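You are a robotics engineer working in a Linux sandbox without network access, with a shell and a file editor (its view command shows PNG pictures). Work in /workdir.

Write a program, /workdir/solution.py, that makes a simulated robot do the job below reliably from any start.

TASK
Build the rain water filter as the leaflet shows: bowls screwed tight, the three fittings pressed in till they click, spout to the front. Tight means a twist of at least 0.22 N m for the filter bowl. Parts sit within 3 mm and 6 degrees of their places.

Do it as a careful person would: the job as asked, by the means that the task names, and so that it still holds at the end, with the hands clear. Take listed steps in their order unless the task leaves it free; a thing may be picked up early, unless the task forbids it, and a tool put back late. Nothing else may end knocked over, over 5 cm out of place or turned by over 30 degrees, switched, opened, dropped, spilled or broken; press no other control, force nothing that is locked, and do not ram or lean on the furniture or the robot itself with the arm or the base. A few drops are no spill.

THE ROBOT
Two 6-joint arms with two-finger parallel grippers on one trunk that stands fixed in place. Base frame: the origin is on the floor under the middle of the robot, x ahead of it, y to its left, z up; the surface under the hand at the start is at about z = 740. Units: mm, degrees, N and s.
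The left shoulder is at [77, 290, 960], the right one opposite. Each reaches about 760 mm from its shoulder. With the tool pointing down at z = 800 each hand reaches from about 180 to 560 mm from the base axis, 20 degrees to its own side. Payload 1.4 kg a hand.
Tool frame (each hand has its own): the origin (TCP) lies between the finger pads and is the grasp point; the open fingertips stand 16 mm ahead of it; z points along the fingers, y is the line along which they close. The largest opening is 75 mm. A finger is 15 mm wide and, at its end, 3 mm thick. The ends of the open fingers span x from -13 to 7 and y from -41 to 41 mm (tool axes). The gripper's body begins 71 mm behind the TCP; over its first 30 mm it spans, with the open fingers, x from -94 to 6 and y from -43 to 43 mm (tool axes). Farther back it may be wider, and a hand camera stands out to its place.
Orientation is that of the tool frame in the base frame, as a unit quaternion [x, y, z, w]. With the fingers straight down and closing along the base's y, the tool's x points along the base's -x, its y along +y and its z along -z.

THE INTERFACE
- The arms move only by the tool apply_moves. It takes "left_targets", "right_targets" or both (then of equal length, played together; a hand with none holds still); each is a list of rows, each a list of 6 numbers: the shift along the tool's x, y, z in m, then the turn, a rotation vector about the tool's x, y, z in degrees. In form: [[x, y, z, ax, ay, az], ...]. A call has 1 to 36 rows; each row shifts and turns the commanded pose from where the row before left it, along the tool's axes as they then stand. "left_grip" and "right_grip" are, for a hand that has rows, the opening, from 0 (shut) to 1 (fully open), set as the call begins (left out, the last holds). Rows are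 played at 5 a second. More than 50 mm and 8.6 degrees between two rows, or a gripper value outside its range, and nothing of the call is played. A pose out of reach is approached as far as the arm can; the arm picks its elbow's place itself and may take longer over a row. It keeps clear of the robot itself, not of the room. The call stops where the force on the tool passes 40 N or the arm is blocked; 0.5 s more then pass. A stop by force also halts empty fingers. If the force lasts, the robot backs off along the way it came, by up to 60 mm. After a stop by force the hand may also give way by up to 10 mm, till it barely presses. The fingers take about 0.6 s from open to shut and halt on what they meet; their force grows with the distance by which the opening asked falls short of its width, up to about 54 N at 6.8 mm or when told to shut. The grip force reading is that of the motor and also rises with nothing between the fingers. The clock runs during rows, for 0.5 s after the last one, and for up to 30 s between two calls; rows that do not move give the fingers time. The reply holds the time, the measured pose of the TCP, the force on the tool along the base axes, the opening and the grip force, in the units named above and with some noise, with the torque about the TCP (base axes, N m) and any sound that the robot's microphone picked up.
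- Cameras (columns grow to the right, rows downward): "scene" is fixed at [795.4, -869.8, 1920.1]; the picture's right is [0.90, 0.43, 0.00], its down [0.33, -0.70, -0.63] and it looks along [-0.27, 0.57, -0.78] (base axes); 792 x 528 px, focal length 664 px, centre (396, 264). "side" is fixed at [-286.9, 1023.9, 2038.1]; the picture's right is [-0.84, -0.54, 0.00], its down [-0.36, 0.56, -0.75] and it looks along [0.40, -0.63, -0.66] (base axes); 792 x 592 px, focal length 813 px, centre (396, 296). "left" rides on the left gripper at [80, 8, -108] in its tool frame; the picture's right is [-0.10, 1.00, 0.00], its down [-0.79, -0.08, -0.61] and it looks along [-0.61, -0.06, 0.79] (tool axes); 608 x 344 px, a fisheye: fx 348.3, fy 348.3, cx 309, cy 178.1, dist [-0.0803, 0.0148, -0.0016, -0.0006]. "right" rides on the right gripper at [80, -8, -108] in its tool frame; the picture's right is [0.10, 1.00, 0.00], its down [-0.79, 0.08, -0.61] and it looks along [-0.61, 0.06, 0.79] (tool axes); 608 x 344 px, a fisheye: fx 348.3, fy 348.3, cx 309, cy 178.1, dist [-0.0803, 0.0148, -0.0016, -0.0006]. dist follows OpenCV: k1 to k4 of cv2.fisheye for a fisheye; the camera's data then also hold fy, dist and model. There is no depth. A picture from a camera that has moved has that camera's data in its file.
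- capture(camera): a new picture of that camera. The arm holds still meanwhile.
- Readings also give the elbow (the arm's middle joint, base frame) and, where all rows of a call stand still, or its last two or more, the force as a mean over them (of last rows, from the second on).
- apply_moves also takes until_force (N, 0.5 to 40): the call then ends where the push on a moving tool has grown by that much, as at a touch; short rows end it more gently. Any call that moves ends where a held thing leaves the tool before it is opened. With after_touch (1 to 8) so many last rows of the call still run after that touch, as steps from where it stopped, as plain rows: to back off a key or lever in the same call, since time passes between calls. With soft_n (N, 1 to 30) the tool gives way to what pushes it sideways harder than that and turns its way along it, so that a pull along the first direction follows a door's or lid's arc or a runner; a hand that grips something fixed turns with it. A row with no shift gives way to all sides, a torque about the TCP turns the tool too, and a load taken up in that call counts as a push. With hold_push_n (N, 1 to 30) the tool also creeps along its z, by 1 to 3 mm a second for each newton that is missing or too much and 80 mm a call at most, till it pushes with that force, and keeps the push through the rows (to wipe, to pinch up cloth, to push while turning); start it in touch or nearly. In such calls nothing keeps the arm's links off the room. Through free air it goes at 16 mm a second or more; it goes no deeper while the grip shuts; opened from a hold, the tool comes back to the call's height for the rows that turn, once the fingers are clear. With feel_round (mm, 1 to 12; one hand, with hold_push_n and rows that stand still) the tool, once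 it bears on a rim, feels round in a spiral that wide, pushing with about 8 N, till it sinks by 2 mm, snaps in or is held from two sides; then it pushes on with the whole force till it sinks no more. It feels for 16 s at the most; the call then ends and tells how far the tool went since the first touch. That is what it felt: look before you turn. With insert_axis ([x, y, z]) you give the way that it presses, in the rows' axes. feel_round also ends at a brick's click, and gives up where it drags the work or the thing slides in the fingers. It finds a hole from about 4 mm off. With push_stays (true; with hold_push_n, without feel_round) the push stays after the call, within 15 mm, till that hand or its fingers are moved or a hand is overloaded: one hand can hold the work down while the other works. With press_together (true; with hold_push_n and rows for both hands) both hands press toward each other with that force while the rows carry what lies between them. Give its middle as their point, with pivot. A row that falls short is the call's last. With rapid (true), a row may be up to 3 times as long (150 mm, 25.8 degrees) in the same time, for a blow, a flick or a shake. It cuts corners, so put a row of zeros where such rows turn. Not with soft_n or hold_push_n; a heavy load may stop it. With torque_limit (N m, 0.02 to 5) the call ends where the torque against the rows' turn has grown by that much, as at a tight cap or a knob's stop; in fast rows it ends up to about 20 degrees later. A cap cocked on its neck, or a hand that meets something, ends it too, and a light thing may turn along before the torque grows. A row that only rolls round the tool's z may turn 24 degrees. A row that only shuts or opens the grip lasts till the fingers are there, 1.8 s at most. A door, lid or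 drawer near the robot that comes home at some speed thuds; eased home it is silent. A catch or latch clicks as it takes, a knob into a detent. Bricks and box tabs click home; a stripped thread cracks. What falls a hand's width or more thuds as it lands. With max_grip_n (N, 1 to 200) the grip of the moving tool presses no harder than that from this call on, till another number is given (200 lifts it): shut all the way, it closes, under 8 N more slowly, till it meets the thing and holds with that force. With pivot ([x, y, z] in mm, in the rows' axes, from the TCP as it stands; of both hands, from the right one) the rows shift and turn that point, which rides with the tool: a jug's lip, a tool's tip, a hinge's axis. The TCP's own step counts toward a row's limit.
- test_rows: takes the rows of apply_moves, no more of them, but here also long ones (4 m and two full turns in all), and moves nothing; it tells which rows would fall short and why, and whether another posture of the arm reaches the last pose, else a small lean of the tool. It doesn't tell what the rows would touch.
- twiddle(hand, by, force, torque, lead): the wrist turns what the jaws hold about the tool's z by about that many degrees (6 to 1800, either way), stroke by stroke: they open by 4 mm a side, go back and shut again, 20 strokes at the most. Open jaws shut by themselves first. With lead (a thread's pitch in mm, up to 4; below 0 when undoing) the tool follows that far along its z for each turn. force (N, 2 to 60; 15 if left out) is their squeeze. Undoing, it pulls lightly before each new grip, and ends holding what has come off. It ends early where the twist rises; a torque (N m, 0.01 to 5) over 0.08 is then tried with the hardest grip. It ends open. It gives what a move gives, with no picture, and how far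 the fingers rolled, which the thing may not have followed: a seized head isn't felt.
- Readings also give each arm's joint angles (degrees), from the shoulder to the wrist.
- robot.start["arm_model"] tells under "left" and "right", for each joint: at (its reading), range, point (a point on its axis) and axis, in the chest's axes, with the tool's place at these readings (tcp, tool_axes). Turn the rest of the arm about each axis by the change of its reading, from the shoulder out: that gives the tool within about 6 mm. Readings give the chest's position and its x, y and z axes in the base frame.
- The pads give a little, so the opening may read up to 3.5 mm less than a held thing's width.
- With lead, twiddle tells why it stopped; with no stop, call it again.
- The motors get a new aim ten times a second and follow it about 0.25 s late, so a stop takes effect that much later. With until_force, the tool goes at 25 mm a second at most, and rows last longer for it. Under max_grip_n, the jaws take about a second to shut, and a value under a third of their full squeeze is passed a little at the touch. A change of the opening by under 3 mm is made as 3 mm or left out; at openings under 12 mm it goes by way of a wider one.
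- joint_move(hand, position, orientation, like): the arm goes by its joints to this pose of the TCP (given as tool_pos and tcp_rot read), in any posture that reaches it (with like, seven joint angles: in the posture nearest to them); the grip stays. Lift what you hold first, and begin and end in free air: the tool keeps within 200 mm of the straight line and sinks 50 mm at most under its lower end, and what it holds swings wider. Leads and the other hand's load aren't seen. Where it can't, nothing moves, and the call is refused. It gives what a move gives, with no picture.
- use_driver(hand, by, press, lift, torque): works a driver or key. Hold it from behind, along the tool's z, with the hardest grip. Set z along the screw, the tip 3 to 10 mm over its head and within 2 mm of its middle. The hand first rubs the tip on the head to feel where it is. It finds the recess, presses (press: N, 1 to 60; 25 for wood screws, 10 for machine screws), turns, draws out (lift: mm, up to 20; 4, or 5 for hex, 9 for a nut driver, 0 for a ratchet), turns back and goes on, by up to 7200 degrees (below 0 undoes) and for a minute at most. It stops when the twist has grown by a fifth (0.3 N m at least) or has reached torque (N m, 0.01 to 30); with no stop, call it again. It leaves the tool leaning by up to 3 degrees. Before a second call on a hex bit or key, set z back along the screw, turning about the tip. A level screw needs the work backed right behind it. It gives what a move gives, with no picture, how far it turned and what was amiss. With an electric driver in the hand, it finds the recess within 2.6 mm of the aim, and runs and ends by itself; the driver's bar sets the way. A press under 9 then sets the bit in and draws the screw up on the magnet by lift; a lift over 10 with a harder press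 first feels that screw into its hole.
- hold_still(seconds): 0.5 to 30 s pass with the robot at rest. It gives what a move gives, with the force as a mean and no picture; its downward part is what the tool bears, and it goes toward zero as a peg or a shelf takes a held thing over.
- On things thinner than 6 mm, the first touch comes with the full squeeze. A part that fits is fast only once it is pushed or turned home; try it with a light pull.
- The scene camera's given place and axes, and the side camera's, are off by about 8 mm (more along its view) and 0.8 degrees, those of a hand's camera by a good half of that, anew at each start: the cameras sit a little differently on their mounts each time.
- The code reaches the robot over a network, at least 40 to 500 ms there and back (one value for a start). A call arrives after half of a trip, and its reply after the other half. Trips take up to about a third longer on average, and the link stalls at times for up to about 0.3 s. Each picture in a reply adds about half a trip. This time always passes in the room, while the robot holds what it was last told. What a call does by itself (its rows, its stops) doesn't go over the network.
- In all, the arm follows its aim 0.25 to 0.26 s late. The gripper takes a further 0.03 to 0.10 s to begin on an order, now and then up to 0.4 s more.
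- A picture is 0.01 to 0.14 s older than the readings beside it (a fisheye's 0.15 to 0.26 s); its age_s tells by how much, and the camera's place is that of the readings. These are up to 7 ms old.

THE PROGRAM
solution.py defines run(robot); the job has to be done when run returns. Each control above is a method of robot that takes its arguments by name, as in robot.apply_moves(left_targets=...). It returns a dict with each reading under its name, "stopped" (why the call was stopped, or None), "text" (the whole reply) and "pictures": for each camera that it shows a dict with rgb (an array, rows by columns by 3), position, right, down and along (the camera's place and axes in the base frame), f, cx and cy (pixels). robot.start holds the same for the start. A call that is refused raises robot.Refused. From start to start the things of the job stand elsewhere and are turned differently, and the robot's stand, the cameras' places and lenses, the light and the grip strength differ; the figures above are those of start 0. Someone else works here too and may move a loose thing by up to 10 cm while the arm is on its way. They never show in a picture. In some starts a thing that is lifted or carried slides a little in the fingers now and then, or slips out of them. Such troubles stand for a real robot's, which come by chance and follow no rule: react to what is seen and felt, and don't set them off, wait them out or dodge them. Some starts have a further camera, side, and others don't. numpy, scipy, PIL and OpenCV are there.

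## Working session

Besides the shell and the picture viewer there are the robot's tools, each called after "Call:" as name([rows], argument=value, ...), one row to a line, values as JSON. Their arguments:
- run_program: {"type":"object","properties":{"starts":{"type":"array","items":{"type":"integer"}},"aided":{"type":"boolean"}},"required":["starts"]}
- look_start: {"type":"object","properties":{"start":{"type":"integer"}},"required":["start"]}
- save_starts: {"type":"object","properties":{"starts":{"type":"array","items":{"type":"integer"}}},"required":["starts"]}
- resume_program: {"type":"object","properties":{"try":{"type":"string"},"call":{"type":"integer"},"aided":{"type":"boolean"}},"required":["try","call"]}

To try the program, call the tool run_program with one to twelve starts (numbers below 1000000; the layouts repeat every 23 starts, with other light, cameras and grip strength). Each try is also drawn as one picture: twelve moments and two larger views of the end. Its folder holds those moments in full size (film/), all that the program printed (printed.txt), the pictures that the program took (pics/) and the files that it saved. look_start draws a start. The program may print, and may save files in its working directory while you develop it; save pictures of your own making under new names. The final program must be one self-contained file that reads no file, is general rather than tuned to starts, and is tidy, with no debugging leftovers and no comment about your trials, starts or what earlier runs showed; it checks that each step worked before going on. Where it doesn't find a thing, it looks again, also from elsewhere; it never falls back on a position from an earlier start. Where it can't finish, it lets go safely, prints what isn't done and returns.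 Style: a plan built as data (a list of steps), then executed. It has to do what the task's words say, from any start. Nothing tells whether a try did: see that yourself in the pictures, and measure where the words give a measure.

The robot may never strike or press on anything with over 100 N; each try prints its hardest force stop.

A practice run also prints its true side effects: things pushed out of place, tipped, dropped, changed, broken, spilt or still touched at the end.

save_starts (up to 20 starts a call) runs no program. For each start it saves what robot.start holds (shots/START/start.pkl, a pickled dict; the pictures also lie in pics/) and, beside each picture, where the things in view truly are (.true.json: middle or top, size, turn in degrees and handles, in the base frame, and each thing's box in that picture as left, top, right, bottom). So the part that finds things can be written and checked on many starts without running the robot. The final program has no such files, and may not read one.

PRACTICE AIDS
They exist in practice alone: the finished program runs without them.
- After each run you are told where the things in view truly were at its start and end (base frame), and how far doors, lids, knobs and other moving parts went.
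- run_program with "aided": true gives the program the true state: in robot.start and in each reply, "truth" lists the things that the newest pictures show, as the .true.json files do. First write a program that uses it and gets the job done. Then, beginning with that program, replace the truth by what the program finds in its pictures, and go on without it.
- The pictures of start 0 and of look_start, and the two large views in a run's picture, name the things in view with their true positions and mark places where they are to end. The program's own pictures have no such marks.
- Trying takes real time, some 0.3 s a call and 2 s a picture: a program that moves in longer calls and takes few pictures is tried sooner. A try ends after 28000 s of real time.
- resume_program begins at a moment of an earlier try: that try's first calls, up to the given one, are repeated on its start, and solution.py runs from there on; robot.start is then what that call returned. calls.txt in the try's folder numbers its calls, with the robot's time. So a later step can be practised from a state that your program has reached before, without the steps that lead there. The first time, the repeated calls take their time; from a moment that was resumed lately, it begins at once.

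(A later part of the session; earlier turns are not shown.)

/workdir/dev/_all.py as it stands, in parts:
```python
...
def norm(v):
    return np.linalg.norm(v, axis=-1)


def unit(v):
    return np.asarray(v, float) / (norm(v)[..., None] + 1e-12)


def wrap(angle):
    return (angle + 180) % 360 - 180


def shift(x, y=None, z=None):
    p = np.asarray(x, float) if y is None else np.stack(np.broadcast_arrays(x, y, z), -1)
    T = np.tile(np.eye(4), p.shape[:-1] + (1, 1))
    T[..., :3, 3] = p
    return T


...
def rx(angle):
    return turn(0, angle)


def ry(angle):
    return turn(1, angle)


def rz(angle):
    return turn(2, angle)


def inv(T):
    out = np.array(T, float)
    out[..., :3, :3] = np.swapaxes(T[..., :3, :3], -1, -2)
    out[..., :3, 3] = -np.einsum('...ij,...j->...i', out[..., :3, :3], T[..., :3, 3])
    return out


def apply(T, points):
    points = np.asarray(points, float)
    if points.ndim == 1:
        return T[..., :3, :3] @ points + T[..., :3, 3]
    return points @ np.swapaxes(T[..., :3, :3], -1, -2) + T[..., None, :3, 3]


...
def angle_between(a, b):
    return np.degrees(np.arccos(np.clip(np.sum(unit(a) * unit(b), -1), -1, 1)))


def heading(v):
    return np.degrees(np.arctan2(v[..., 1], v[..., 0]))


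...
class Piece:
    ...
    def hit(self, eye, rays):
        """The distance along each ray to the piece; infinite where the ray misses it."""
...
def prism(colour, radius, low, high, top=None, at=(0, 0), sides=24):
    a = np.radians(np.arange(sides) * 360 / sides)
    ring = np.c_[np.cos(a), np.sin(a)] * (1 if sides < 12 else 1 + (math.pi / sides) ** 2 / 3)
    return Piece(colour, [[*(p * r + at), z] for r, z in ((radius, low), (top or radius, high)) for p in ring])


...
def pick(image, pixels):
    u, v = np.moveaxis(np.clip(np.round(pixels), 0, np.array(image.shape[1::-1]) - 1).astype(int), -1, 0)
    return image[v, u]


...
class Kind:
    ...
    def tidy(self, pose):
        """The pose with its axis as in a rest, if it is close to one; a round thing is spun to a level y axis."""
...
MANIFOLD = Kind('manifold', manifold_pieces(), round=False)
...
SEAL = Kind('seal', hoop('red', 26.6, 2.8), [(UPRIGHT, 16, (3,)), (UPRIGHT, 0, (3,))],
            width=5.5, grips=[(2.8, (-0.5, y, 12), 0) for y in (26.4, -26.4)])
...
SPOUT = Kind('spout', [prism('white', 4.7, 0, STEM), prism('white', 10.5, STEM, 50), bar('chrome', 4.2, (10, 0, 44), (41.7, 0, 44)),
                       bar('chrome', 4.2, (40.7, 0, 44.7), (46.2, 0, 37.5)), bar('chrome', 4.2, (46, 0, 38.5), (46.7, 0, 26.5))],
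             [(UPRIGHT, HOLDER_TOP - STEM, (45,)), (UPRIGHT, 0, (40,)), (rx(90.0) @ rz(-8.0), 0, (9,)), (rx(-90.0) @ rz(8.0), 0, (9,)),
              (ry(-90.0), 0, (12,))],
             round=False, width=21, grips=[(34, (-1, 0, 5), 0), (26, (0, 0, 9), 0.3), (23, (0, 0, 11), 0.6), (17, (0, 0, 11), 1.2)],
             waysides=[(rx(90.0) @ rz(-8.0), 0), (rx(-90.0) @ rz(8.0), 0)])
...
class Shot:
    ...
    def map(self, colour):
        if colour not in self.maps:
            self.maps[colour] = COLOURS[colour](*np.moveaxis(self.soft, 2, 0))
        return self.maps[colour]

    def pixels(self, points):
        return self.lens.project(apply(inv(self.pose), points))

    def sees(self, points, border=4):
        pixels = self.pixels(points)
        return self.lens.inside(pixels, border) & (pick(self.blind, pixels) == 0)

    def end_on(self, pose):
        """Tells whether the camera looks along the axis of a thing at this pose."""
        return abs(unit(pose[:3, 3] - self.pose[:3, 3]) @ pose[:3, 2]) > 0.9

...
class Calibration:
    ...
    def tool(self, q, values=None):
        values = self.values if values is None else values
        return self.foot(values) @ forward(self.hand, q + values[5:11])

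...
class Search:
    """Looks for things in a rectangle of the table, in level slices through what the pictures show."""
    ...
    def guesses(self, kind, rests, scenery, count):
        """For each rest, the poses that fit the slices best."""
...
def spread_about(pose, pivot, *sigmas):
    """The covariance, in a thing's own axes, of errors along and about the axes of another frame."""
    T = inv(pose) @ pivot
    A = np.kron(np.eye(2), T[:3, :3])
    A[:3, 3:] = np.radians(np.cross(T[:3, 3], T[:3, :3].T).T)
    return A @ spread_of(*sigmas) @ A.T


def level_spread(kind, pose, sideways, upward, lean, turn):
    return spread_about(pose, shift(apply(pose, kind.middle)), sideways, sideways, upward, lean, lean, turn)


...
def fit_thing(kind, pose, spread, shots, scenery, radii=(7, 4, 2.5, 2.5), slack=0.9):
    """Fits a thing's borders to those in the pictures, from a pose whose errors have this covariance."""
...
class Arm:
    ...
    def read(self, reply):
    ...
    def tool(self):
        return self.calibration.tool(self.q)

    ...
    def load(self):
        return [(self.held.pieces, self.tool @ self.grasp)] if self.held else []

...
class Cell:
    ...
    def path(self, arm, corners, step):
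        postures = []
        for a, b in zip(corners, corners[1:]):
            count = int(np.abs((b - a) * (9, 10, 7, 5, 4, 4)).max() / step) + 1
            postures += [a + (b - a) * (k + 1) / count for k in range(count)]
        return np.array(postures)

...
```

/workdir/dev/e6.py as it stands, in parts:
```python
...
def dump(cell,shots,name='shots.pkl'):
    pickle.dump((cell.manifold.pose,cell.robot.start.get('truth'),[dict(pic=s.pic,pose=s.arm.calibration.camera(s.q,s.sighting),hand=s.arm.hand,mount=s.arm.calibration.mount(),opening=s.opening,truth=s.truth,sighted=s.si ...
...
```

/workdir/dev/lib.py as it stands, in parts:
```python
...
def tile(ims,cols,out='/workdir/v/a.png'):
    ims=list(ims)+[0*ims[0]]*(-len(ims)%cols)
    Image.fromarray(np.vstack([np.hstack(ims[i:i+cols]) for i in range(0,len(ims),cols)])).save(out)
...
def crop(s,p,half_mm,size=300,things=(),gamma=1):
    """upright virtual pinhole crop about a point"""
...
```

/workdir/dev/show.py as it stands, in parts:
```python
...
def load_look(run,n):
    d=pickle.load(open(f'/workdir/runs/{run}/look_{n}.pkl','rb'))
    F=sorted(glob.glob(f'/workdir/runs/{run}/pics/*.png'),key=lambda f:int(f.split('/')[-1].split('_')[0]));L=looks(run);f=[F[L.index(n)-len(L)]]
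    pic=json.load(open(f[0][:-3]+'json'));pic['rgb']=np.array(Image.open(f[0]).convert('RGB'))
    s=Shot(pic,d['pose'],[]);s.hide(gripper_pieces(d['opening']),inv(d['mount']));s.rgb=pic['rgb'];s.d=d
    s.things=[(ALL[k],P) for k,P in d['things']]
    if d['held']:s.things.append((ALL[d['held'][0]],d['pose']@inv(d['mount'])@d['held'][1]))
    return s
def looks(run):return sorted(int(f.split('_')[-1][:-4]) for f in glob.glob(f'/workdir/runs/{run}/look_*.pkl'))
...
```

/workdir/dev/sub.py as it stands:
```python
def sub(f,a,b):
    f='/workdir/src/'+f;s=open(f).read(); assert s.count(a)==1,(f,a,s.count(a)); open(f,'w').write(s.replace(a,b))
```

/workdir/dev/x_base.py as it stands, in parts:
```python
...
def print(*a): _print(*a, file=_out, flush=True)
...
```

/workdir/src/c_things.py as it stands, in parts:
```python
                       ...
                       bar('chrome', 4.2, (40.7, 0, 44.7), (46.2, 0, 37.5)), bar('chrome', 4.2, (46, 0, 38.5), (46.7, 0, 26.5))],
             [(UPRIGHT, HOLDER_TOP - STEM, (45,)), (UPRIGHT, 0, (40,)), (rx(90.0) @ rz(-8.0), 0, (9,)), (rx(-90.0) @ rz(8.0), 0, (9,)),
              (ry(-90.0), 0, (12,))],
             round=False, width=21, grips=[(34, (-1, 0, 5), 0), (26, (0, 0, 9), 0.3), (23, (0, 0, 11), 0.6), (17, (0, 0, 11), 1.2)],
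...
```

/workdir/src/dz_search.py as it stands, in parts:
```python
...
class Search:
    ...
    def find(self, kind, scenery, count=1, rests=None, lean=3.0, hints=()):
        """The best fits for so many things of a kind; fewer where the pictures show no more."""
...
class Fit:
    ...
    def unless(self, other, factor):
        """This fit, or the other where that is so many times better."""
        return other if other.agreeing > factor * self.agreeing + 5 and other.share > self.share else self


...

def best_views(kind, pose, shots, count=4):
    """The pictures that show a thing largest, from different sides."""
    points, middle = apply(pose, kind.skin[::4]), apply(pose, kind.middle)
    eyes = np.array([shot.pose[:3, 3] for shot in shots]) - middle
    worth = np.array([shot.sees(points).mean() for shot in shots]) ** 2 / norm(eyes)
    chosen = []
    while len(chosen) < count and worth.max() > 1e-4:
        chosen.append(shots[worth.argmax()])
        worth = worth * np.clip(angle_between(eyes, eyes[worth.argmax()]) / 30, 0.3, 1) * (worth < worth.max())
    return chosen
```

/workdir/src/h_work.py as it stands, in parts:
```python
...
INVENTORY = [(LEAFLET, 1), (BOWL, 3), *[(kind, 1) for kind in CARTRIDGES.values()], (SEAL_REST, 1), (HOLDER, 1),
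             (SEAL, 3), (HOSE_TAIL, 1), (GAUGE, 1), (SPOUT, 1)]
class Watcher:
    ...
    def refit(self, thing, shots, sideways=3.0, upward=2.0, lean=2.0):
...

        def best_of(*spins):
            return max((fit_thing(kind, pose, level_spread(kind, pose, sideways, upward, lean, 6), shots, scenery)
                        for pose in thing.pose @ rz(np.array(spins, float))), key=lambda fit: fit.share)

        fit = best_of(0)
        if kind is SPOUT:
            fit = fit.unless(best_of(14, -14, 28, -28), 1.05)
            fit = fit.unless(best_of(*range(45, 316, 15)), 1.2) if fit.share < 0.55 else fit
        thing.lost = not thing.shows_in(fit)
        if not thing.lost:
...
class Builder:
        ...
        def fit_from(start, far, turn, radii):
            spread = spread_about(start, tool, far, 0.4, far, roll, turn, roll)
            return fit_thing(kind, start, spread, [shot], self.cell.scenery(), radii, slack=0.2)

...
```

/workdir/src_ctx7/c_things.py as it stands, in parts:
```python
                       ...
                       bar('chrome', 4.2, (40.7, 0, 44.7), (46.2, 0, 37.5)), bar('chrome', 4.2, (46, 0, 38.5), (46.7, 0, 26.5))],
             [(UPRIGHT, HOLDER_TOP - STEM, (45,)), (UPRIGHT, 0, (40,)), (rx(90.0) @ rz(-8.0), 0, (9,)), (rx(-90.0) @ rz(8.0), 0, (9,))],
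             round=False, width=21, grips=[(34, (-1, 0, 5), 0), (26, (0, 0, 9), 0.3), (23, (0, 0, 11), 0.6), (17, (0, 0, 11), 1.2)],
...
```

```bash
cd /workdir; for s in 56 59 62 47 68; do echo "$s: $(ls runs/038_start$s | head -8 | tr '\n' ' ') $(ls runs/038_start$s | wc -l)"; done; ls -ld --time-style=full-iso runs/038_* | cut -c30-; head -3 runs/038_start61/out.txt | cut -c1-600; awk '/place spout/{f=1} f' runs/038_start61/out.txt | cut -c1-170 | head; echo; awk '/place hose/{f=1} f' runs/038_start60/out.txt | cut -c1-170 | head -24; awk '$1>=125 && $1<=150' runs/038_start60/out.txt | cut -c1-170
```

```text
56: look_11.pkl look_13.pkl look_15.pkl look_17.pkl look_19.pkl look_21.pkl look_23.pkl look_26.pkl  25
59: look_11.pkl look_13.pkl look_15.pkl look_17.pkl look_19.pkl look_21.pkl look_23.pkl look_25.pkl  27
62: look_11.pkl look_13.pkl look_15.pkl look_17.pkl look_19.pkl look_21.pkl look_23.pkl look_26.pkl  26
47: look_11.pkl look_13.pkl look_15.pkl look_17.pkl look_19.pkl look_21.pkl look_23.pkl look_26.pkl  25
68: look_11.pkl look_13.pkl look_15.pkl look_17.pkl look_19.pkl look_21.pkl look_23.pkl look_26.pkl  26
 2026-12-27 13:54:19.239049282 +0000 runs/038_start47
 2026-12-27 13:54:08.579049761 +0000 runs/038_start50
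 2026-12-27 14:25:09.866966172 +0000 runs/038_start55
 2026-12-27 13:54:19.507049270 +0000 runs/038_start56
 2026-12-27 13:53:52.403050487 +0000 runs/038_start57
 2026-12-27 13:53:52.015050505 +0000 runs/038_start58
 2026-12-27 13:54:37.523048461 +0000 runs/038_start59
 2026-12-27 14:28:38.822956788 +0000 runs/038_start60
 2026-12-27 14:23:29.154970695 +0000 runs/038_start61
 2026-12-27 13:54:14.523049494 +0000 runs/038_start62
 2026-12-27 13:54:00.879050107 +0000 runs/038_start67
 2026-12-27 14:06:05.083017583 +0000 runs/038_start68
  44  119 survey ['plea', 'carb', 'resi'] pics 21 sightings [9, 9]
    [('leafl', '[15.5,-50.6,-6.6]'), ('bowl', '[0.6,-49.4,0.1]'), ('bowl', '[0.5,-47.6,-0.2]'), ('bowl', '[-0.6,-48.7,-0.6]'), ('pleat', '[-1.3,-52.6,-0.9]'), ('carbo', '[-0.8,-50.6,-0.7]'), ('resin', '[-0.1,-50.8,0.2]'), ('seal ', '[0.3,-50.9,0.1]'), ('fitti', '[0.5,-49.8,0.5]'), ('seal', '[6.1,40.0,0.5]'), ('seal', '[6.0,40.0,0.2]'), ('seal', '[0.9,-50.1,0.4]'), ('hose ', '[0.4,-50.4,0.3]'), ('gauge', '[1.6,-48.8,1.1]'), ('spout', '[15.0,-35.8,-23.1]')]
  44  119 == clear hose tail 197.0 cpu78
 669 1822 == place spout -178.0 cpu125
 669 1822  take spout r q[-13,63,68,70,74,40] tilt22 roll-1 o43
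 675 1848   aim at[435,-255,775] tilt90 yaw122 | true-est[12.2,-41.9,-26.6] tilt90 yaw33 112/214
Trouble: a pose is out of reach of the right arm.
 675 1848  recover
 680 1861 == place spout -178.0 cpu131
 680 1861  SEEK spout at[439,-253,768] tilt90 yaw122 | true-est[8.1,-44.0,-19.9] tilt90 yaw33 112/214
 686 1881   found at[431,-260,771] tilt95 yaw54 | true-est[16.1,-37.5,-23.4] tilt90 yaw33 130/265
Trouble: there is no grasp for the spout.
 686 1881  recover

 708 1761 == place hose tail 197.0 cpu148
 708 1761  take hose tail r q[-4,21,137,21,89,43] tilt0 roll0 o42
 714 1782   aim at[294,-287,748] tilt90 | true-est[1.4,0.9,2.1] tilt90 118/146
 721 1796   gripped 18.7 miss [-0.2,1.9,0.2] 
 725 1808   inhand [-0.7] [0.3,0.4,-0.9] 40/56 41/54 o18.7 at[383,-79,791] tilt89 | true-est[0.4,1.1,-0.2] tilt89 bias [-0.3,-0.8,-1.3]
 725 1808   lower r q[40,42,99,38,89,-82] tilt0 roll0 o42 to [396.9,-100.7,749.8]
 728 1815    down [-0.4,0.4,0.4] F [-2.0,-2.2,4.4]
 733 1823   confirm at[387,-79,750] tilt90 | true-est[0.6,0.6,0.2] tilt90 55/63
 733 1823  take hose tail l q[47,41,113,-20,79,-5] tilt45 roll0 o42
 740 1847   aim at[387,-78,750] tilt90 | true-est[1.0,0.3,0.4] tilt90 108/135
 754 1872   gripped 18.5 miss [-0.9,-0.5,-1.3] 
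 758 1885   inhand [0.3] [0.5,-0.0,1.2] 12/23 17/22 o18.5 at[532,155,823] tilt1 | true-est[0.6,-0.1,-1.0] tilt4 bias [-1.4,-0.3,0.4]
 758 1885   lower l q[-2,63,68,51,43,91] tilt44 roll0 o42 to [540.0,157.0,776.9]
 779 1921    push 3 [-1.9,195.7,35.2] F [0.6,1.1,5.7]
 779 1921    down [-0.5,-1.0,-2.1] F [0.6,1.1,5.7]
 787 1938   confirm at[540,157,799] tilt0 | true-est[0.2,-0.1,-0.4] tilt0 59/75
 787 1938 == press hose tail 197.0 cpu153
 791 1951   aim at[539,157,799] tilt0 126/130
Trouble: the fingers have not got the hose tail's barb.
 798 1965  recover
 803 1974 == place hose tail 197.0 cpu154
 803 1974  SEEK hose tail at[540,157,799] tilt0 | true-est[0.2,-0.1,-0.4] tilt0 126/130
 810 1995   found at[541,157,797] tilt0 | true-est[-0.6,0.2,1.7] tilt0 84/125
 810 1995 == press hose tail 197.0 cpu155
 127  328   aim at[300,234,779] tilt0 | true-est[0.7,-1.0,1.5] tilt0 163/225
 132  339   gripped 35.0 miss [-0.2,0.1,-1.1] 
 135  348   inhand [-0.4] [-0.5,0.2,1.2] 56/122 61/128 o33.4 at[545,-148,866] tilt2 | true-est[-0.1,-0.8,-32.9] tilt1 bias [0.2,0.0,0.2]
 135  348   lower r q[17,39,88,23,87,-6] tilt29 roll0 o58 to [540.0,-145.0,772.8]
 139  355  recover
 144  370   inhand [4.5] [2.8,0.0,-0.1] 61/130 61/128 o33.4 at[375,-514,814] tilt6 | true-est[-6.2,3.6,-29.7] tilt11 bias None
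 144  370   lower r q[-34,22,124,4,91,1] tilt29 roll0 o58 to [385.0,-520.0,740.0]
 148  377 STOP stopped in row 6 (right hand): the held thing left the tool; the commanded pose is now the measured one
 148  377  recover
```

```bash
cd /workdir; export OMP_NUM_THREADS=1 OPENBLAS_NUM_THREADS=1; cat > /tmp/t.py <<'EOF'
exec(open('/workdir/dev/t42.py').read())
run='038_start61';print(looks(run)[-8:])
S=[load_look(run,n) for n in looks(run)[-5:]]
P=[P for k,P in S[0].things if k is SPOUT][0];c=apply(P,(0,0,30))
scen=[(MANIFOLD.pieces,S[0].d['M'])]+[(k.pieces,P) for k,P in S[0].things if k is not SPOUT]
ims=[crop(s,c,60,240,[(SPOUT.pieces,P)]) for s in S]
for V in (S[:2],S[2:]):
  print([(a,F.agreeing,F.expected) for a in range(0,360,30) for F in [fit_thing(SPOUT,P@rz(float(a)),level_spread(SPOUT,P@rz(float(a)),2.5,1.2,2,6),V,scen)]])
se=Search(S[2:],c[:2]-190,c[:2]+190)
for f,G in se.guesses(SPOUT,SPOUT.rests,scen,4):
    F=fit_thing(SPOUT,G,level_spread(SPOUT,G,5,2,6,10),S[2:],scen);print('%.2f'%f,np.round(apply(G,SPOUT.middle)-c),np.round(G[:3,2],1),np.round(G[:3,0],1),F.agreeing,F.expected)
tile(ims,5)
EOF
python3 /tmp/t.py
```

```text
[642, 654, 657, 672, 675, 682, 684, 686]
[(0, 107, 218), (30, 117, 194), (60, 114, 209), (90, 107, 190), (120, 107, 191), (150, 115, 198), (180, 113, 168), (210, 117, 170), (240, 122, 197), (270, 117, 204), (300, 115, 208), (330, 115, 230)]
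[(0, 125, 256), (30, 116, 221), (60, 117, 243), (90, 125, 236), (120, 130, 213), (150, 139, 222), (180, 136, 204), (210, 130, 163), (240, 127, 228), (270, 143, 248), (300, 131, 262), (330, 127, 266)]
0.56 [11. 17. -3.] [ 0.5 -0.9  0. ] [ 0.9  0.5 -0.1] 148 252
0.47 [-22.  -4.  -3.] [-0.3  0.9  0. ] [-0.9 -0.3 -0.1] 73 182
0.43 [-13. -16.  -3.] [-0.6  0.8  0. ] [-0.8 -0.6 -0.1] 96 190
0.41 [ 8. 17. -3.] [ 0.9 -0.5  0. ] [ 0.5  0.9 -0.1] 48 239
0.49 [-22.  -4.  -3.] [ 0.5 -0.9  0. ] [-0.9 -0.5 -0.1] 123 225
0.41 [20. -1. -3.] [-0.3  0.9  0. ] [ 0.9  0.3 -0.1] 88 249
0.40 [17. 11. -3.] [-0.6  0.8  0. ] [ 0.8  0.6 -0.1] 110 249
0.36 [20. -7. -3.] [0.2 1.  0. ] [ 1.  -0.2 -0.1] 24 241
0.77 [-7.  5. 20.] [ 0.5 -0.9  0. ] [-0.  0.  1.] 128 256
0.69 [-1. -4. 20.] [-0.5  0.9  0. ] [ 0. -0.  1.] 99 274
0.50 [-1. -1. 20.] [-0.9  0.5  0. ] [ 0. -0.  1.] 86 267
0.48 [-7.  2. 20.] [ 0.9 -0.5  0. ] [-0.  0.  1.] 123 249
```

View /workdir/v/a.png

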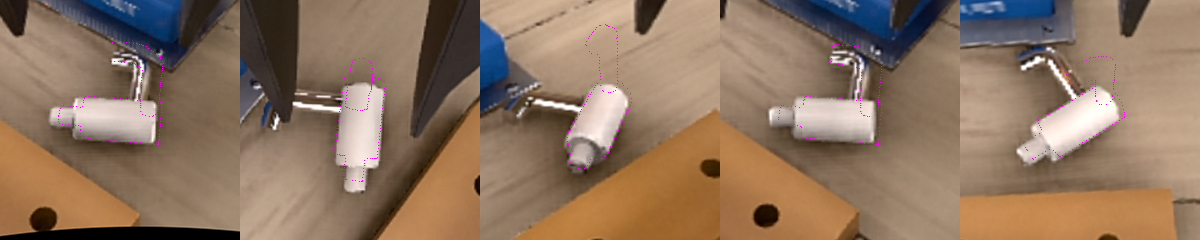

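```bash
cd /workdir; export OMP_NUM_THREADS=1 OPENBLAS_NUM_THREADS=1; cat > /tmp/ed.py <<'EOF'
exec(open('/workdir/dev/sub.py').read())
sub('c_things.py', "(rx(90.0) @ rz(-8.0), 0, (9,)), (rx(-90.0) @ rz(8.0), 0, (9,)),\n              (ry(-90.0), 0, (12,))],", "(rx(90.0) @ rz(-8.0), 0, (9,)), (rx(-90.0) @ rz(8.0), 0, (9,))],")
sub('dz_search.py', '''def best_views(''', '''def spin_of_spout(pose, shots):
    """The turn about its axis that puts the spout's tube where the pictures gleam; nought unless that is plain."""
    spins = np.arange(0.0, 360, 5)
    tube = apply(pose @ rz(spins), np.r_[np.linspace((16, 0, 44), (40, 0, 44), 7), np.linspace((45, 0, 39), (46.6, 0, 29), 3)])
    gleam, unknown = 0, 0
    for shot in shots:
        eye = apply(inv(pose), shot.pose[:3, 3])
        rays = unit(apply(inv(pose), tube.reshape(-1, 3)) - eye)
        clear = shot.sees(tube) & np.isinf(prism('white', 13, -2, 52).hit(eye, rays)).reshape(tube.shape[:2])
        gleam = gleam + np.mean(clear * pick(shot.map('chrome'), shot.pixels(tube)), 1) / len(shots)
        unknown += np.mean(~clear[0]) / len(shots)
    return spins[gleam.argmax()] if gleam.max() > gleam[0] + unknown + 0.25 else 0.0


def best_views(''')
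sub('h_work.py', '''        def best_of(*spins):
            return max((fit_thing(kind, pose, level_spread(kind, pose, sideways, upward, lean, 6), shots, scenery)
                        for pose in thing.pose @ rz(np.array(spins, float))), key=lambda fit: fit.share)

        fit = best_of(0)
        if kind is SPOUT:
            fit = fit.unless(best_of(14, -14, 28, -28), 1.05)
            fit = fit.unless(best_of(*range(45, 316, 15)), 1.2) if fit.share < 0.55 else fit
''', '''        def fit_from(pose):
            return fit_thing(kind, pose, level_spread(kind, pose, sideways, upward, lean, 6), shots, scenery)

        fit = fit_from(thing.pose)
        spin = spin_of_spout(fit.pose, shots) if kind is SPOUT else 0
        fit = fit_from(fit.pose @ rz(spin)) if spin else fit
''')
EOF
python3 /tmp/ed.py; cat > dev/t43.py <<'EOF'
exec(open('/workdir/dev/t42.py').read())
# for every look in which the spout is near and upright: start from the true yaw + offsets, see what the refit gives
import collections
res=collections.defaultdict(list)
for run in sorted(os.path.basename(r) for r in glob.glob('/workdir/runs/03[568]_*')):
    if not os.path.exists(f'/workdir/runs/{run}/film.png'):continue
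    for n in looks(run)[21:]:
        d=pickle.load(open(f'/workdir/runs/{run}/look_{n}.pkl','rb'));T=[t for t in d['truth'] or [] if t['name']=='outlet spout']
        if not T or d['held'] or T[0]['tilt']>6 or not 795<T[0]['centre'][2]<808:continue
        P=d['M']@shift(0,-178,T[0]['centre'][2]-765)@rz(T[0]['yaw']-90.0)
        if norm(P[:3,3]-d['pose'][:3,3])>300:continue
        s=load_look(run,n)
        if s.sees(apply(P,(0,0,40)))==0:continue
        scen=[(MANIFOLD.pieces,d['M'])]+[(k.pieces,Q) for k,Q in s.things if k is not SPOUT]
        f=lambda Q:fit_thing(SPOUT,Q,level_spread(SPOUT,Q,.8,1.2,2,6),[s],scen)
        row=[]
        for off in (0,8,-15,25,-40,90):
            F=f(P@rz(float(off)));sp=spin_of_spout(F.pose,[s]);G=f(F.pose@rz(sp)) if sp else F
            O=max((f(P@rz(float(off+a))) for a in (0,14,-14,28,-28)),key=lambda x:x.share)
            e=lambda X:wrap(heading((inv(P)@X.pose)[:3,0]))
            res[off].append((e(F),e(G),e(O)));row.append('%4d%s/%4d'%(e(G),'*' if sp else ' ',e(O)))
        if max(abs(res[o][-1][1]) for o in (0,8,-15,25))>5:print(run,n,'o%d'%d['opening'],' '.join(row),flush=True)
for off,v in res.items():v=np.abs(v);print(off,len(v),'plain/gleam/old >4deg:',(v>4).sum(0),'>12:',(v>12).sum(0))
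EOF
python3 dev/t43.py; cat > /tmp/t.py <<'EOF'
exec(open('/workdir/dev/t42.py').read())
for run,calls in (('038_start61',[672,675]),('036_start50',[1012,1015]),('036_start50',[1039]),('036_start53',[739])):
    S=[load_look(run,n) for n in calls];P=[P for k,P in S[-1].things if k is SPOUT][0];print(run,calls,spin_of_spout(P,S))
EOF
python3 /tmp/t.py
```

```text
035_start21 794 o32   -6 /  -6    8 /   8  -11 /   9   21 /   9  -45 /  -7  -51*/  58
035_start21 796 o32    0 /   0    0 /   0  -11 /   0   24 /   0    0*/   0    0*/ 129
035_start21 803 o19   -2 /  -2   -2 /  -1   -8 /  -2   27 /  -1   -1*/ -67   -1*/ 117
035_start21 805 o19    0 /   0   -1 /   0   -9 /   0   27 /   0    0*/ -33    0*/ 120
035_start21 807 o19   -1 /  -1   -1 /  -1   -9 /  -1   27 /   0    0*/  -8    0*/ 121
035_start21 809 o19   -1 /  -1   -1 /  -1  -10 /  -1   27 /   0    0*/ -34    0*/ 120
035_start31 790 o43   -3 / -33    2 /   2   -7 /  -7   -1*/  -1  -47 /  -5   -1*/  68
035_start31 794 o33    0 /   0    0 /   0   -7 /   0   25 /   0    0*/   0    0*/  97
035_start31 801 o19    0 /   0    0 /   0  -21 /   0   16 /   0  -40 /   0    0*/ 112
035_start31 803 o19    0 /   0    0 /   0  -11 /   0   16 /   0  -35 /   0    0*/  55
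035_start34 792 o32    0 /   0    0 /   0    0 /   0   22 /   0  -77*/   0  -77*/  94
035_start34 794 o32    0 /   0    0 /   0  -77*/   0   22 /   0  -76*/   0  -77*/  92
035_start34 801 o19    1 /   1    0 /   1  -15 /   1   21 /   1  -37 / -57  -29*/ 123
035_start41 857 o42    6 /  11    6 /   9  -15 /   6   10 /  10  -42 /   0   93 /  93
035_start41 860 o42    1 /   1    2 /   2   -6 /   1   31 /   1    0*/   0    1*/ 113
035_start41 863 o42    0 /   0    0 /   0  -16 /   0    0*/   0    0*/ -22    0*/ 122
035_start41 879 o43    0 /   0    0 /   0  -16 /   0    0*/   0  -42 / -68    0*/ 118
035_start41 882 o33    0 /   0    0 /   0  -19 /   0    1*/   0  -42 / -42    0*/ 120
035_start41 887 o19    0 /   0    0 /   0  -17 /   0  -84*/   0  -40 / -63   88 / 118
035_start41 889 o19    0 /   0    0 /   0  -16 /   0    0*/   0    0*/ -64   87 / 113
036_start26 730 o42   -7 /  -7    1 /   1  -18 / -18   -2*/  15   -6*/ -78   -1*/  93
036_start26 737 o19    0 /   0    0 /   0   -9 /   0    0*/   0  -30 /  -5   86 / 114
036_start26 739 o19    1 /   1    1 /   1  -21 /   1    1*/   1  -33 / -71   87 / 117
036_start46 734 o42    0 /   0    0 /   0  -17 /   0   24 /   0  -40 / -69    0*/ 105
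036_start46 743 o19    0 /   0    0 /   0   -8 /   0    0*/   0  -86*/ -71  -87*/ 115
036_start47 775 o43    0 /   0    0 /   0  -16 /   0    0*/   0  -42 / -11    0*/ 120
036_start47 777 o43    0 /   0    0 /   0  -13 /   0   23 /   0  -38 /  -6   91 /  91
036_start47 780 o33    0 /   0    0 /   0    0*/   0   24 /   0    0*/  -1  -67*/ 118
036_start47 789 o19   -1 /  -1    9 /  -1    0*/  -1   24 /  -1    0*/ -68    0*/  93
036_start47 791 o19    0 /   0   -1 /   0    0*/   0   24 /   0    0*/ -73    0*/  93
036_start48 723 o42   -5 / -35   -3 / -19   -2*/ -51   23 /  -3  -50 / -73   93 /  67
036_start48 733 o19    0 /   0    8 /   0   -3 /   0    1*/   0  -31 /   1   90 / 101
036_start48 739 o42    0 /   0    0 /   0  -14 /   0    0*/   0  -45 / -14    1*/ 105
036_start48 741 o42    0 /   0    0 /   0 -100*/   0   23 /   0 -100*/ -71 -101*/ 117
036_start48 743 o42    0 /   0    0 /   0  -20 /   0   29 /   0    0*/ -24   88 /  88
036_start48 746 o32    1 /   1    1 /   0 -104*/   0 -104*/   1 -105*/ -17 -104*/ 119
036_start48 751 o19    0 /   0    0 /   0  -12 /   0   24 /   0  -73*/ -35  -65*/ 112
036_start48 753 o19    0 /   0    0 /   0  -11 /   0   25 /   0  -72*/ -69  162*/ 102
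036_start50 1039 o43    0 /   0    0 /   0 -147*/   0   19 /   0 -148*/ -68 -147*/ 118
036_start50 1058 o43    0 /   0    1 /  -1   -7 /   0    1*/   0    0*/  -2    2*/  79
036_start50 1061 o33    0 /   0    8 /  -1  -16 /  -1   22 /  -1 -113*/ -45 -116*/ 104
036_start50 1138 o33    0 /   0    8 /   0   -3 /   0   27 /   0  -36 /   0 -120*/  86
036_start50 1145 o19    0 /   0   10 /   0  -16 / -39   29 /  -2  -35 / -35   98 / 118
036_start50 1147 o19    0 /   0   13 /  -1  -16 /  -3   21 /  -3  -39 / -39   82 / 111
036_start50 1153 o32   -1 /  -1    0 /   0  -10 /  -2   -1*/  -2  -39 / -10   -2*/ 119
036_start50 1155 o32   -1 /  -1   -1 /  -1  -10 /  -1   24 /  -1  -40 /  -1   -1*/  91
036_start50 1157 o32    0 /   0    0 /   0  -17 /   0  170*/   0  171*/ -16   93 / 117
036_start50 1159 o32    1 /   1    1 /   1  -18 /   1   20 /   1  -90*/ -10   83 /  83
036_start50 1166 o19    0 /   0    0 /   0    0*/   0   20 /   0  -41 / -63    0*/ 125
036_start50 1168 o19    0 /   0    0 /   0    0*/   0   20 /   0  -42 / -60   93 / 119
036_start51 743 o42    0 /   0    0 /   0   -2 /  -2   28 /  -1  -39 /  -2   -1*/ 120
036_start51 773 o42    0 /   0    0 /   0  -10 /   0   19 /   0  -41 / -69  -67*/ 119
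036_start51 782 o19    0 /   0    0 /   0  -18 /   0 -177*/   0    0*/ -73   92 / 121
036_start52 728 o43    1 /   1    1 /   1  -17 /   1    0*/   1    0*/ -70    0*/ 118
036_start52 736 o19    0 /   0    0 /   0    0*/   0   22 /   0  -35 /   0 -145*/  90
036_start53 736 o42   -6 /  -6   -6 / -28   -5*/  -6   27 /  -6  -40 / -28   98 / 110
036_start53 750 o42    0 /   0    0 /   0  -10 /   0   24 /   0  -38 / -68   89 / 103
036_start53 764 o19   -1 /  -1   -1 /  -1  -19 /  -1   -1*/  -1  -47 / -47   92 / 118
036_start53 766 o19    0 /   0    0 /   0  -10 /   0    0*/   0  -47 / -47   87 / 114
038_start55 746 o43    0 /   0    0 /   0  -15 /   0    9*/   0  -40 /  -7   10*/ 106
038_start55 749 o33    0 /   0    0 /   0    0*/   0   24 /   0  -39 /   0   83 / 106
038_start55 757 o19    0 /   0    0 /   0  -10 /   0   23 /   0  -33 / -66   91 / 112
038_start60 928 o43    0 /   0    0 /   0  -13 /   0    0*/   0    0*/ -69    0*/  94
038_start60 930 o43    0 /   0    0 /   0  -13 /   0   22 /   0 -108*/ -68 -100*/ 119
038_start60 942 o19    0 /   0   -1 /   0    0*/   0   24 /   0    0*/   0    0*/  94
0 90 plain/gleam/old >4deg: [5 5 8] >12: [0 0 3]
8 90 plain/gleam/old >4deg: [10 10  6] >12: [1 1 3]
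-15 90 plain/gleam/old >4deg: [81 54 10] >12: [54 31  4]
25 90 plain/gleam/old >4deg: [90 48  6] >12: [89 45  1]
-40 90 plain/gleam/old >4deg: [90 51 59] >12: [90 49 48]
90 90 plain/gleam/old >4deg: [90 44 90] >12: [90 41 90]
038_start61 [672, 675] 0.0
036_start50 [1012, 1015] 0.0
036_start50 [1039] 115.0
036_start53 [739] 40.0
```

```bash
cd /workdir; export OMP_NUM_THREADS=1 OPENBLAS_NUM_THREADS=1; python3 - <<'EOF'
import re
p='/workdir/src/dz_search.py';s=open(p).read();a=s.index('def spin_of_spout');b=s.index('def best_views(');open(p,'w').write(s[:a]+s[b:])
exec(open('/workdir/dev/sub.py').read())
sub('h_work.py', '''        def fit_from(pose):
            return fit_thing(kind, pose, level_spread(kind, pose, sideways, upward, lean, 6), shots, scenery)

        fit = fit_from(thing.pose)
        spin = spin_of_spout(fit.pose, shots) if kind is SPOUT else 0
        fit = fit_from(fit.pose @ rz(spin)) if spin else fit
''', '''        def best_of(*spins):
            return max((fit_thing(kind, pose, level_spread(kind, pose, sideways, upward, lean, 6), shots, scenery)
                        for pose in thing.pose @ rz(np.array(spins, float))), key=lambda fit: fit.share)

        fit = best_of(0).unless(best_of(14, -14, 28, -28), 1) if kind is SPOUT else best_of(0)
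''')
s=open('/workdir/dev/t43.py').read();a=s.index("        for off in (0,8")
s=s[:a]+'''        for off in (0,8,-15,25):
            F=f(P@rz(float(off)));O=max((f(P@rz(float(off+a))) for a in (14,-14,28,-28)),key=lambda x:x.share)
            e=lambda X:wrap(heading((inv(P)@X.pose)[:3,0]))
            res[off].append((e(F),e(max(F,O,key=lambda x:x.share)),e(F.unless(O,1)),e(O if O.share>F.share*1.05 else F),e(O if O.share>F.share*1.1 else F)))
for off,v in res.items():v=np.abs(v);print(off,len(v),'plain/max/unless/1.05/1.1 >4deg:',(v>4).sum(0),'>12:',(v>12).sum(0))
'''
open('/workdir/dev/t43.py','w').write(s)
EOF
python3 dev/t43.py; cat > dev/t44.py <<'EOF'
exec(open('/workdir/dev/t42.py').read())
import time,resource
run=sys.argv[1];S=[load_look(run,n) for n in looks(run) if n<=int(open(f'/workdir/runs/{run}/out.txt').read().split()[0])]
M=S[-1].d['M'];scen=[(MANIFOLD.pieces,M)];se=Search(S,M[:2,3]-(330,640),M[:2,3]+(390,640))
for kind,count in INVENTORY:
    t=time.process_time();F=se.find(kind,scen,count);scen+=[(kind.pieces,kind.tidy(f.pose)) for f in F]
    print(kind.name,'%.1f s'%(time.process_time()-t),[(f.agreeing,f.expected) for f in F],'%d MB'%(resource.getrusage(0).ru_maxrss/1000))
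EOF
python3 dev/t44.py 038_start61
```

```text
0 90 plain/max/unless/1.05/1.1 >4deg: [5 8 5 7 6] >12: [0 3 1 3 2]
8 90 plain/max/unless/1.05/1.1 >4deg: [10  6  5  5  5] >12: [1 3 1 2 2]
-15 90 plain/max/unless/1.05/1.1 >4deg: [81 10 10 11 11] >12: [54  4  6  6  6]
25 90 plain/max/unless/1.05/1.1 >4deg: [90  6  7  7  7] >12: [89  1  2  3  3]
leaflet 3.2 s [(482, 531)] 295 MB
bowl 3.7 s [(257, 354), (252, 342), (244, 364)] 331 MB
pleated cartridge 1.5 s [(148, 224)] 331 MB
carbon cartridge 1.3 s [(250, 284)] 347 MB
resin cartridge 1.4 s [(197, 222)] 363 MB
seal rest 3.3 s [(507, 667)] 381 MB
fittings holder 2.0 s [(425, 496)] 382 MB
seal 0.8 s [(260, 307), (252, 306), (250, 314)] 406 MB
hose tail 1.4 s [(120, 146)] 425 MB
gauge 5.0 s [(71, 79)] 426 MB
spout 4.5 s [(110, 186)] 444 MB
```

```bash
cd /workdir; export OMP_NUM_THREADS=1 OPENBLAS_NUM_THREADS=1; awk '$1>=985' runs/038_start60/out.txt | grep -v "^Trouble\|^  *\[" | cut -c1-170 | head -24; awk '$1>=783 && $1<=800' runs/038_start60/calls.txt | tr '\n' ';' ; python3 dev/show.py 038_start60 full 60 135 144
```

```text
 985 2395 == place hose tail 197.0 cpu176
 985 2395  SEEK hose tail at[540,157,798] tilt0 | true-est[-0.3,0.2,1.3] tilt0 97/127
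 991 2412   found at[540,157,798] tilt0 | true-est[0.0,-0.3,1.1] tilt0 91/129
 991 2412 == press hose tail 197.0 cpu177
 994 2420   aim at[539,157,798] tilt0 91/129
1003 2436   gripped 10.1 miss [-0.5,1.7,1.3] l q[16,56,59,57,75,-55] tilt15 roll0 o34
1004 2438    push 6 [-1.5,198.6,34.7] F [6.7,-0.8,11.4]
1005 2441    push 12 [-1.9,198.6,34.5] F [-2.9,1.1,9.9]
1006 2443    push 17 [-2.2,198.3,34.4] F [-9.6,3.0,8.2]
1007 2445 heard: snap
1007 2445    push 22 [-2.0,198.8,33.4] F [-3.0,1.6,8.2]
The filter is built.
1012 2458 END pics 123 cpu178
783 1928.7 s apply_moves;784 1929.0 s capture;785 1937.4 s apply_moves;786 1938.4 s apply_moves;787 1938.8 s capture;788 1940.8 s apply_moves;789 1948.9 s apply_moves;790 1950.8 s apply_moves;791 1951.1 s capture;792 1952.8 s apply_moves;793 1955.1 s apply_moves;794 1956.5 s apply_moves;795 1958.8 s apply_moves;796 1960.2 s apply_moves;797 1962.5 s apply_moves;798 1964.6 s apply_moves;799 1966.2 s apply_moves;800 1967.5 s apply_moves;
```

View /workdir/v/a.png

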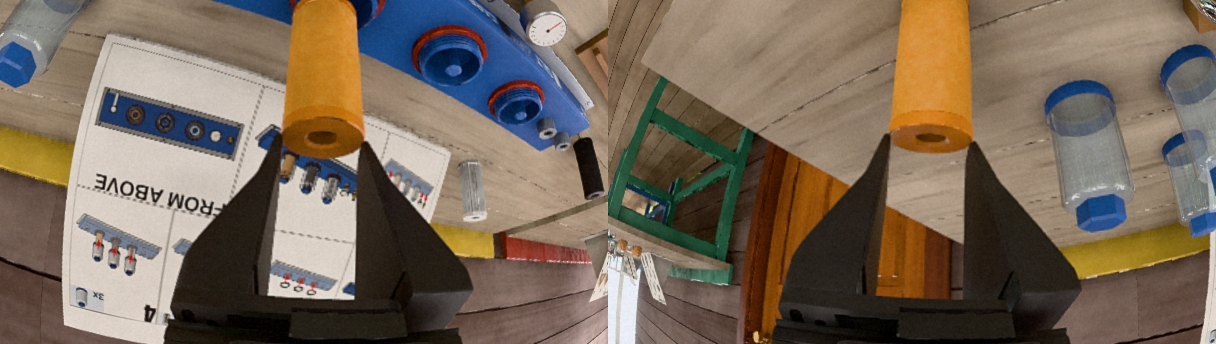

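```bash
cd /workdir; export OMP_NUM_THREADS=1 OPENBLAS_NUM_THREADS=1; cat > dev/t45.py <<'EOF'
exec(open('/workdir/dev/t42.py').read())
NAMES={'seal':'rubber seal','bowl':'filter bowl','gauge':'pressure gauge','spout':'outlet spout'}
out=[]
runs=sorted(os.path.basename(r) for p in ('026','029','035','036','038') for r in glob.glob(f'/workdir/runs/{p}_*'))[int(sys.argv[1])::2]
for run in runs:
    if not os.path.exists(f'/workdir/runs/{run}/film.png'):continue
    txt=open(f'/workdir/runs/{run}/out.txt').read()
    off=np.median([eval(x) for x in __import__('re').findall(r"\('[a-z ]+', '(\[[^]]*\])'\)",txt)],0);off=np.round(off/50)*50
    for n in looks(run)[15:]:
        d=pickle.load(open(f'/workdir/runs/{run}/look_{n}.pkl','rb'))
        if not d['held'] or not __import__('re').search(r'^ *%d +\d+   inhand'%n,txt,8):continue
        s=load_look(run,n);kind,pose=s.things[-1];tool=d['pose']@inv(d['mount']);M=d['M']
        M0=shift(490+50*round((M[0,3]-490)/50),10+50*round((M[1,3]-10)/50),740)@shift(off)
        T=[apply(M@inv(M0),t['centre']) for t in d['truth'] or [] if t['name']==NAMES.get(kind.name,kind.name)]
        if not T:continue
        c=min(T,key=lambda c:norm(c-apply(pose,kind.middle)))
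        scen=[(MANIFOLD.pieces,M)]+[(k.pieces,Q) for k,Q in s.things[:-1]];roll=5 if kind is SEAL else 1
        def fit_from(start,far,turn,radii):
            return fit_thing(kind,start,spread_about(start,tool,far,.4,far,roll,turn,roll),[s],scen,radii,slack=.2)
        turn,wide=.5 if s.end_on(pose) else 2,(9,6,4,2.5,1.5)
        rec=lambda F:(F.agreeing,F.expected,inv(tool)[:3,:3]@(c-apply(F.pose,kind.middle)),angle_between(F.pose[:3,2],pose[:3,2]))
        r=dict(run=run,n=n,kind=kind.name,err0=inv(tool)[:3,:3]@(c-apply(pose,kind.middle)),axis=(inv(tool)@pose)[:3,2],end_on=s.end_on(pose),o=d['opening'],narrow=rec(fit_from(pose,1.3,turn,(3,2,1.5))),wide=rec(fit_from(pose,4,turn,wide)))
        r['axial']={f:rec(fit_from(shift(f*pose[:3,2])@pose,3,turn,wide)) for f in (-36,-27,-18,-9,9,18,27)} if kind is not SEAL else {}
        r['out']={f:rec(fit_from(shift(f*tool[:3,2])@pose,3,turn,wide)) for f in (9,18)}
        out.append(r)
pickle.dump(out,open('/tmp/ih%s.pkl'%sys.argv[1],'wb'))
EOF
(python3 dev/t45.py 0 &  python3 dev/t45.py 1; wait); cat > /tmp/t.py <<'EOF'
import pickle,numpy as np
np.set_printoptions(precision=0,suppress=True)
R=sum((pickle.load(open(f'/tmp/ih{i}.pkl','rb')) for i in (0,1)),[]);norm=np.linalg.norm
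sh=lambda f:f[0]/(f[1]+8)
print(len(R))
for r in R:
    b=r['wide'] if r['wide'][0]>1.15*r['narrow'][0]+5 and sh(r['wide'])>sh(r['narrow']) else r['narrow']
    C={**{'a%d'%k:v for k,v in r['axial'].items()},**{'o%d'%k:v for k,v in r['out'].items()}};k=max(C,key=lambda k:sh(C[k]));o=C[k]
    win=o[0]>1.15*b[0]+5 and sh(o)>sh(b)
    if norm(r['err0'])>6.5 or norm(b[2])>6 or (win and norm(o[2]-b[2])>3):
        print(r['run'][1:].replace('_start',' '),r['n'],r['kind'][:5],'E' if r['end_on'] else ' ','err0',r['err0'],'ax%.0f'%(r['err0']@r['axis']),'| base','W' if b is r['wide'] else 'N',b[0],b[1],'e%.0f'%norm(b[2]),'|',k,o[0],o[1],'e%.0f'%norm(o[2]),'WIN' if win else '')
EOF
python3 /tmp/t.py
```

```text
427
26 11 758 spout E err0 [3. 4. 1.] ax-1 | base N 7 64 e4 | a9 18 46 e6 WIN
29 17 628 gauge   err0 [ 1. -1.  4.] ax4 | base W 46 63 e8 | a9 41 63 e7 
29 17 630 gauge   err0 [-4. -1.  7.] ax3 | base N 42 63 e9 | o9 32 61 e5 
29 17 659 gauge   err0 [-3.  0.  4.] ax0 | base N 21 49 e5 | o9 30 63 e1 WIN
29 19 731 spout   err0 [ 2. -1.  0.] ax2 | base N 52 131 e3 | a-9 68 128 e5 WIN
29 21 199 bowl   err0 [ 1.  0. -0.] ax-0 | base N 59 187 e1 | o9 85 206 e6 WIN
35 12 202 pleat E err0 [-3. -1.  6.] ax-6 | base N 75 98 e5 | a-9 78 99 e3 
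35 12 759 spout   err0 [7. 0. 3.] ax-7 | base W 17 74 e3 | a-9 17 79 e3 
35 26 446 bowl E err0 [23.  1. 12.] ax4 | base W 15 140 e29 | a9 18 139 e27 
35 34 731 spout E err0 [-3. -3. 10.] ax-10 | base W 18 89 e12 | o18 28 77 e7 WIN
35 34 733 spout E err0 [  2.  -4. -10.] ax9 | base N 27 88 e11 | a9 40 78 e3 WIN
36 50 224 bowl   err0 [5. 0. 9.] ax-11 | base W 43 164 e7 | a-18 95 199 e5 WIN
36 50 884 spout   err0 [-0.  3. -0.] ax0 | base W 63 109 e6 | a9 54 105 e7 
36 50 886 spout   err0 [-5.  2.  9.] ax-7 | base N 60 112 e11 | o9 68 109 e6 
36 50 989 spout   err0 [-7.  1.  6.] ax-4 | base N 52 124 e8 | o9 58 117 e3 
36 50 1026 spout E err0 [-12. -23. -10.] ax-5 | base N 30 108 e28 | a-9 30 105 e27 
36 52 624 gauge E err0 [ 3. -2. -1.] ax-3 | base N 27 45 e4 | a-18 46 50 e11 WIN
36 52 626 gauge E err0 [-3. -1.  7.] ax8 | base N 47 49 e9 | a-9 47 50 e12 
38 55 204 pleat   err0 [-0.  0. -0.] ax0 | base N 43 105 e1 | a9 56 107 e6 WIN
38 55 635 hose  E err0 [-1. -0.  2.] ax-2 | base N 11 22 e2 | o9 20 25 e8 WIN
38 55 730 spout E err0 [-2.  0.  1.] ax-3 | base N 32 87 e2 | o9 42 88 e7 WIN
38 61 592 hose  E err0 [-0. -0.  1.] ax-1 | base N 9 16 e1 | o9 17 23 e9 WIN
26 15 213 bowl   err0 [13. -1. 12.] ax-18 | base W 15 186 e15 | a-18 87 183 e2 WIN
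29 20 858 spout E err0 [ 6.  3. 15.] ax-3 | base N 33 133 e17 | a-36 23 89 e35 
29 22 733 hose  E err0 [ 1. -1.  2.] ax-1 | base N 13 26 e1 | a-18 20 23 e14 WIN
29 22 787 gauge E err0 [-2.  3.  0.] ax1 | base W 55 56 e11 | a-18 56 57 e12 
29 22 789 gauge E err0 [-6.  1.  8.] ax11 | base N 55 56 e11 | o9 56 56 e10 
29 22 817 gauge   err0 [-0.  1.  3.] ax-2 | base N 37 106 e2 | a-9 50 94 e4 WIN
35 21 496 bowl   err0 [ 3.  0. -1.] ax-3 | base N 36 167 e2 | a9 69 306 e21 WIN
35 21 739 spout E err0 [-6.  2.  2.] ax-4 | base N 24 87 e5 | a-9 27 92 e7 
36 51 459 bowl   err0 [ 3. -0. -1.] ax-3 | base N 48 193 e6 | o9 49 194 e9 
38 60 135 resin   err0 [17. -0. 29.] ax-34 | base N 56 122 e33 | a-27 112 132 e1 WIN
38 60 144 resin   err0 [23. -1. 23.] ax-31 | base N 61 130 e31 | a-36 119 125 e3 WIN
38 60 758 hose  E err0 [-0. -1.  2.] ax-1 | base N 13 22 e1 | a-9 22 27 e6 WIN
```

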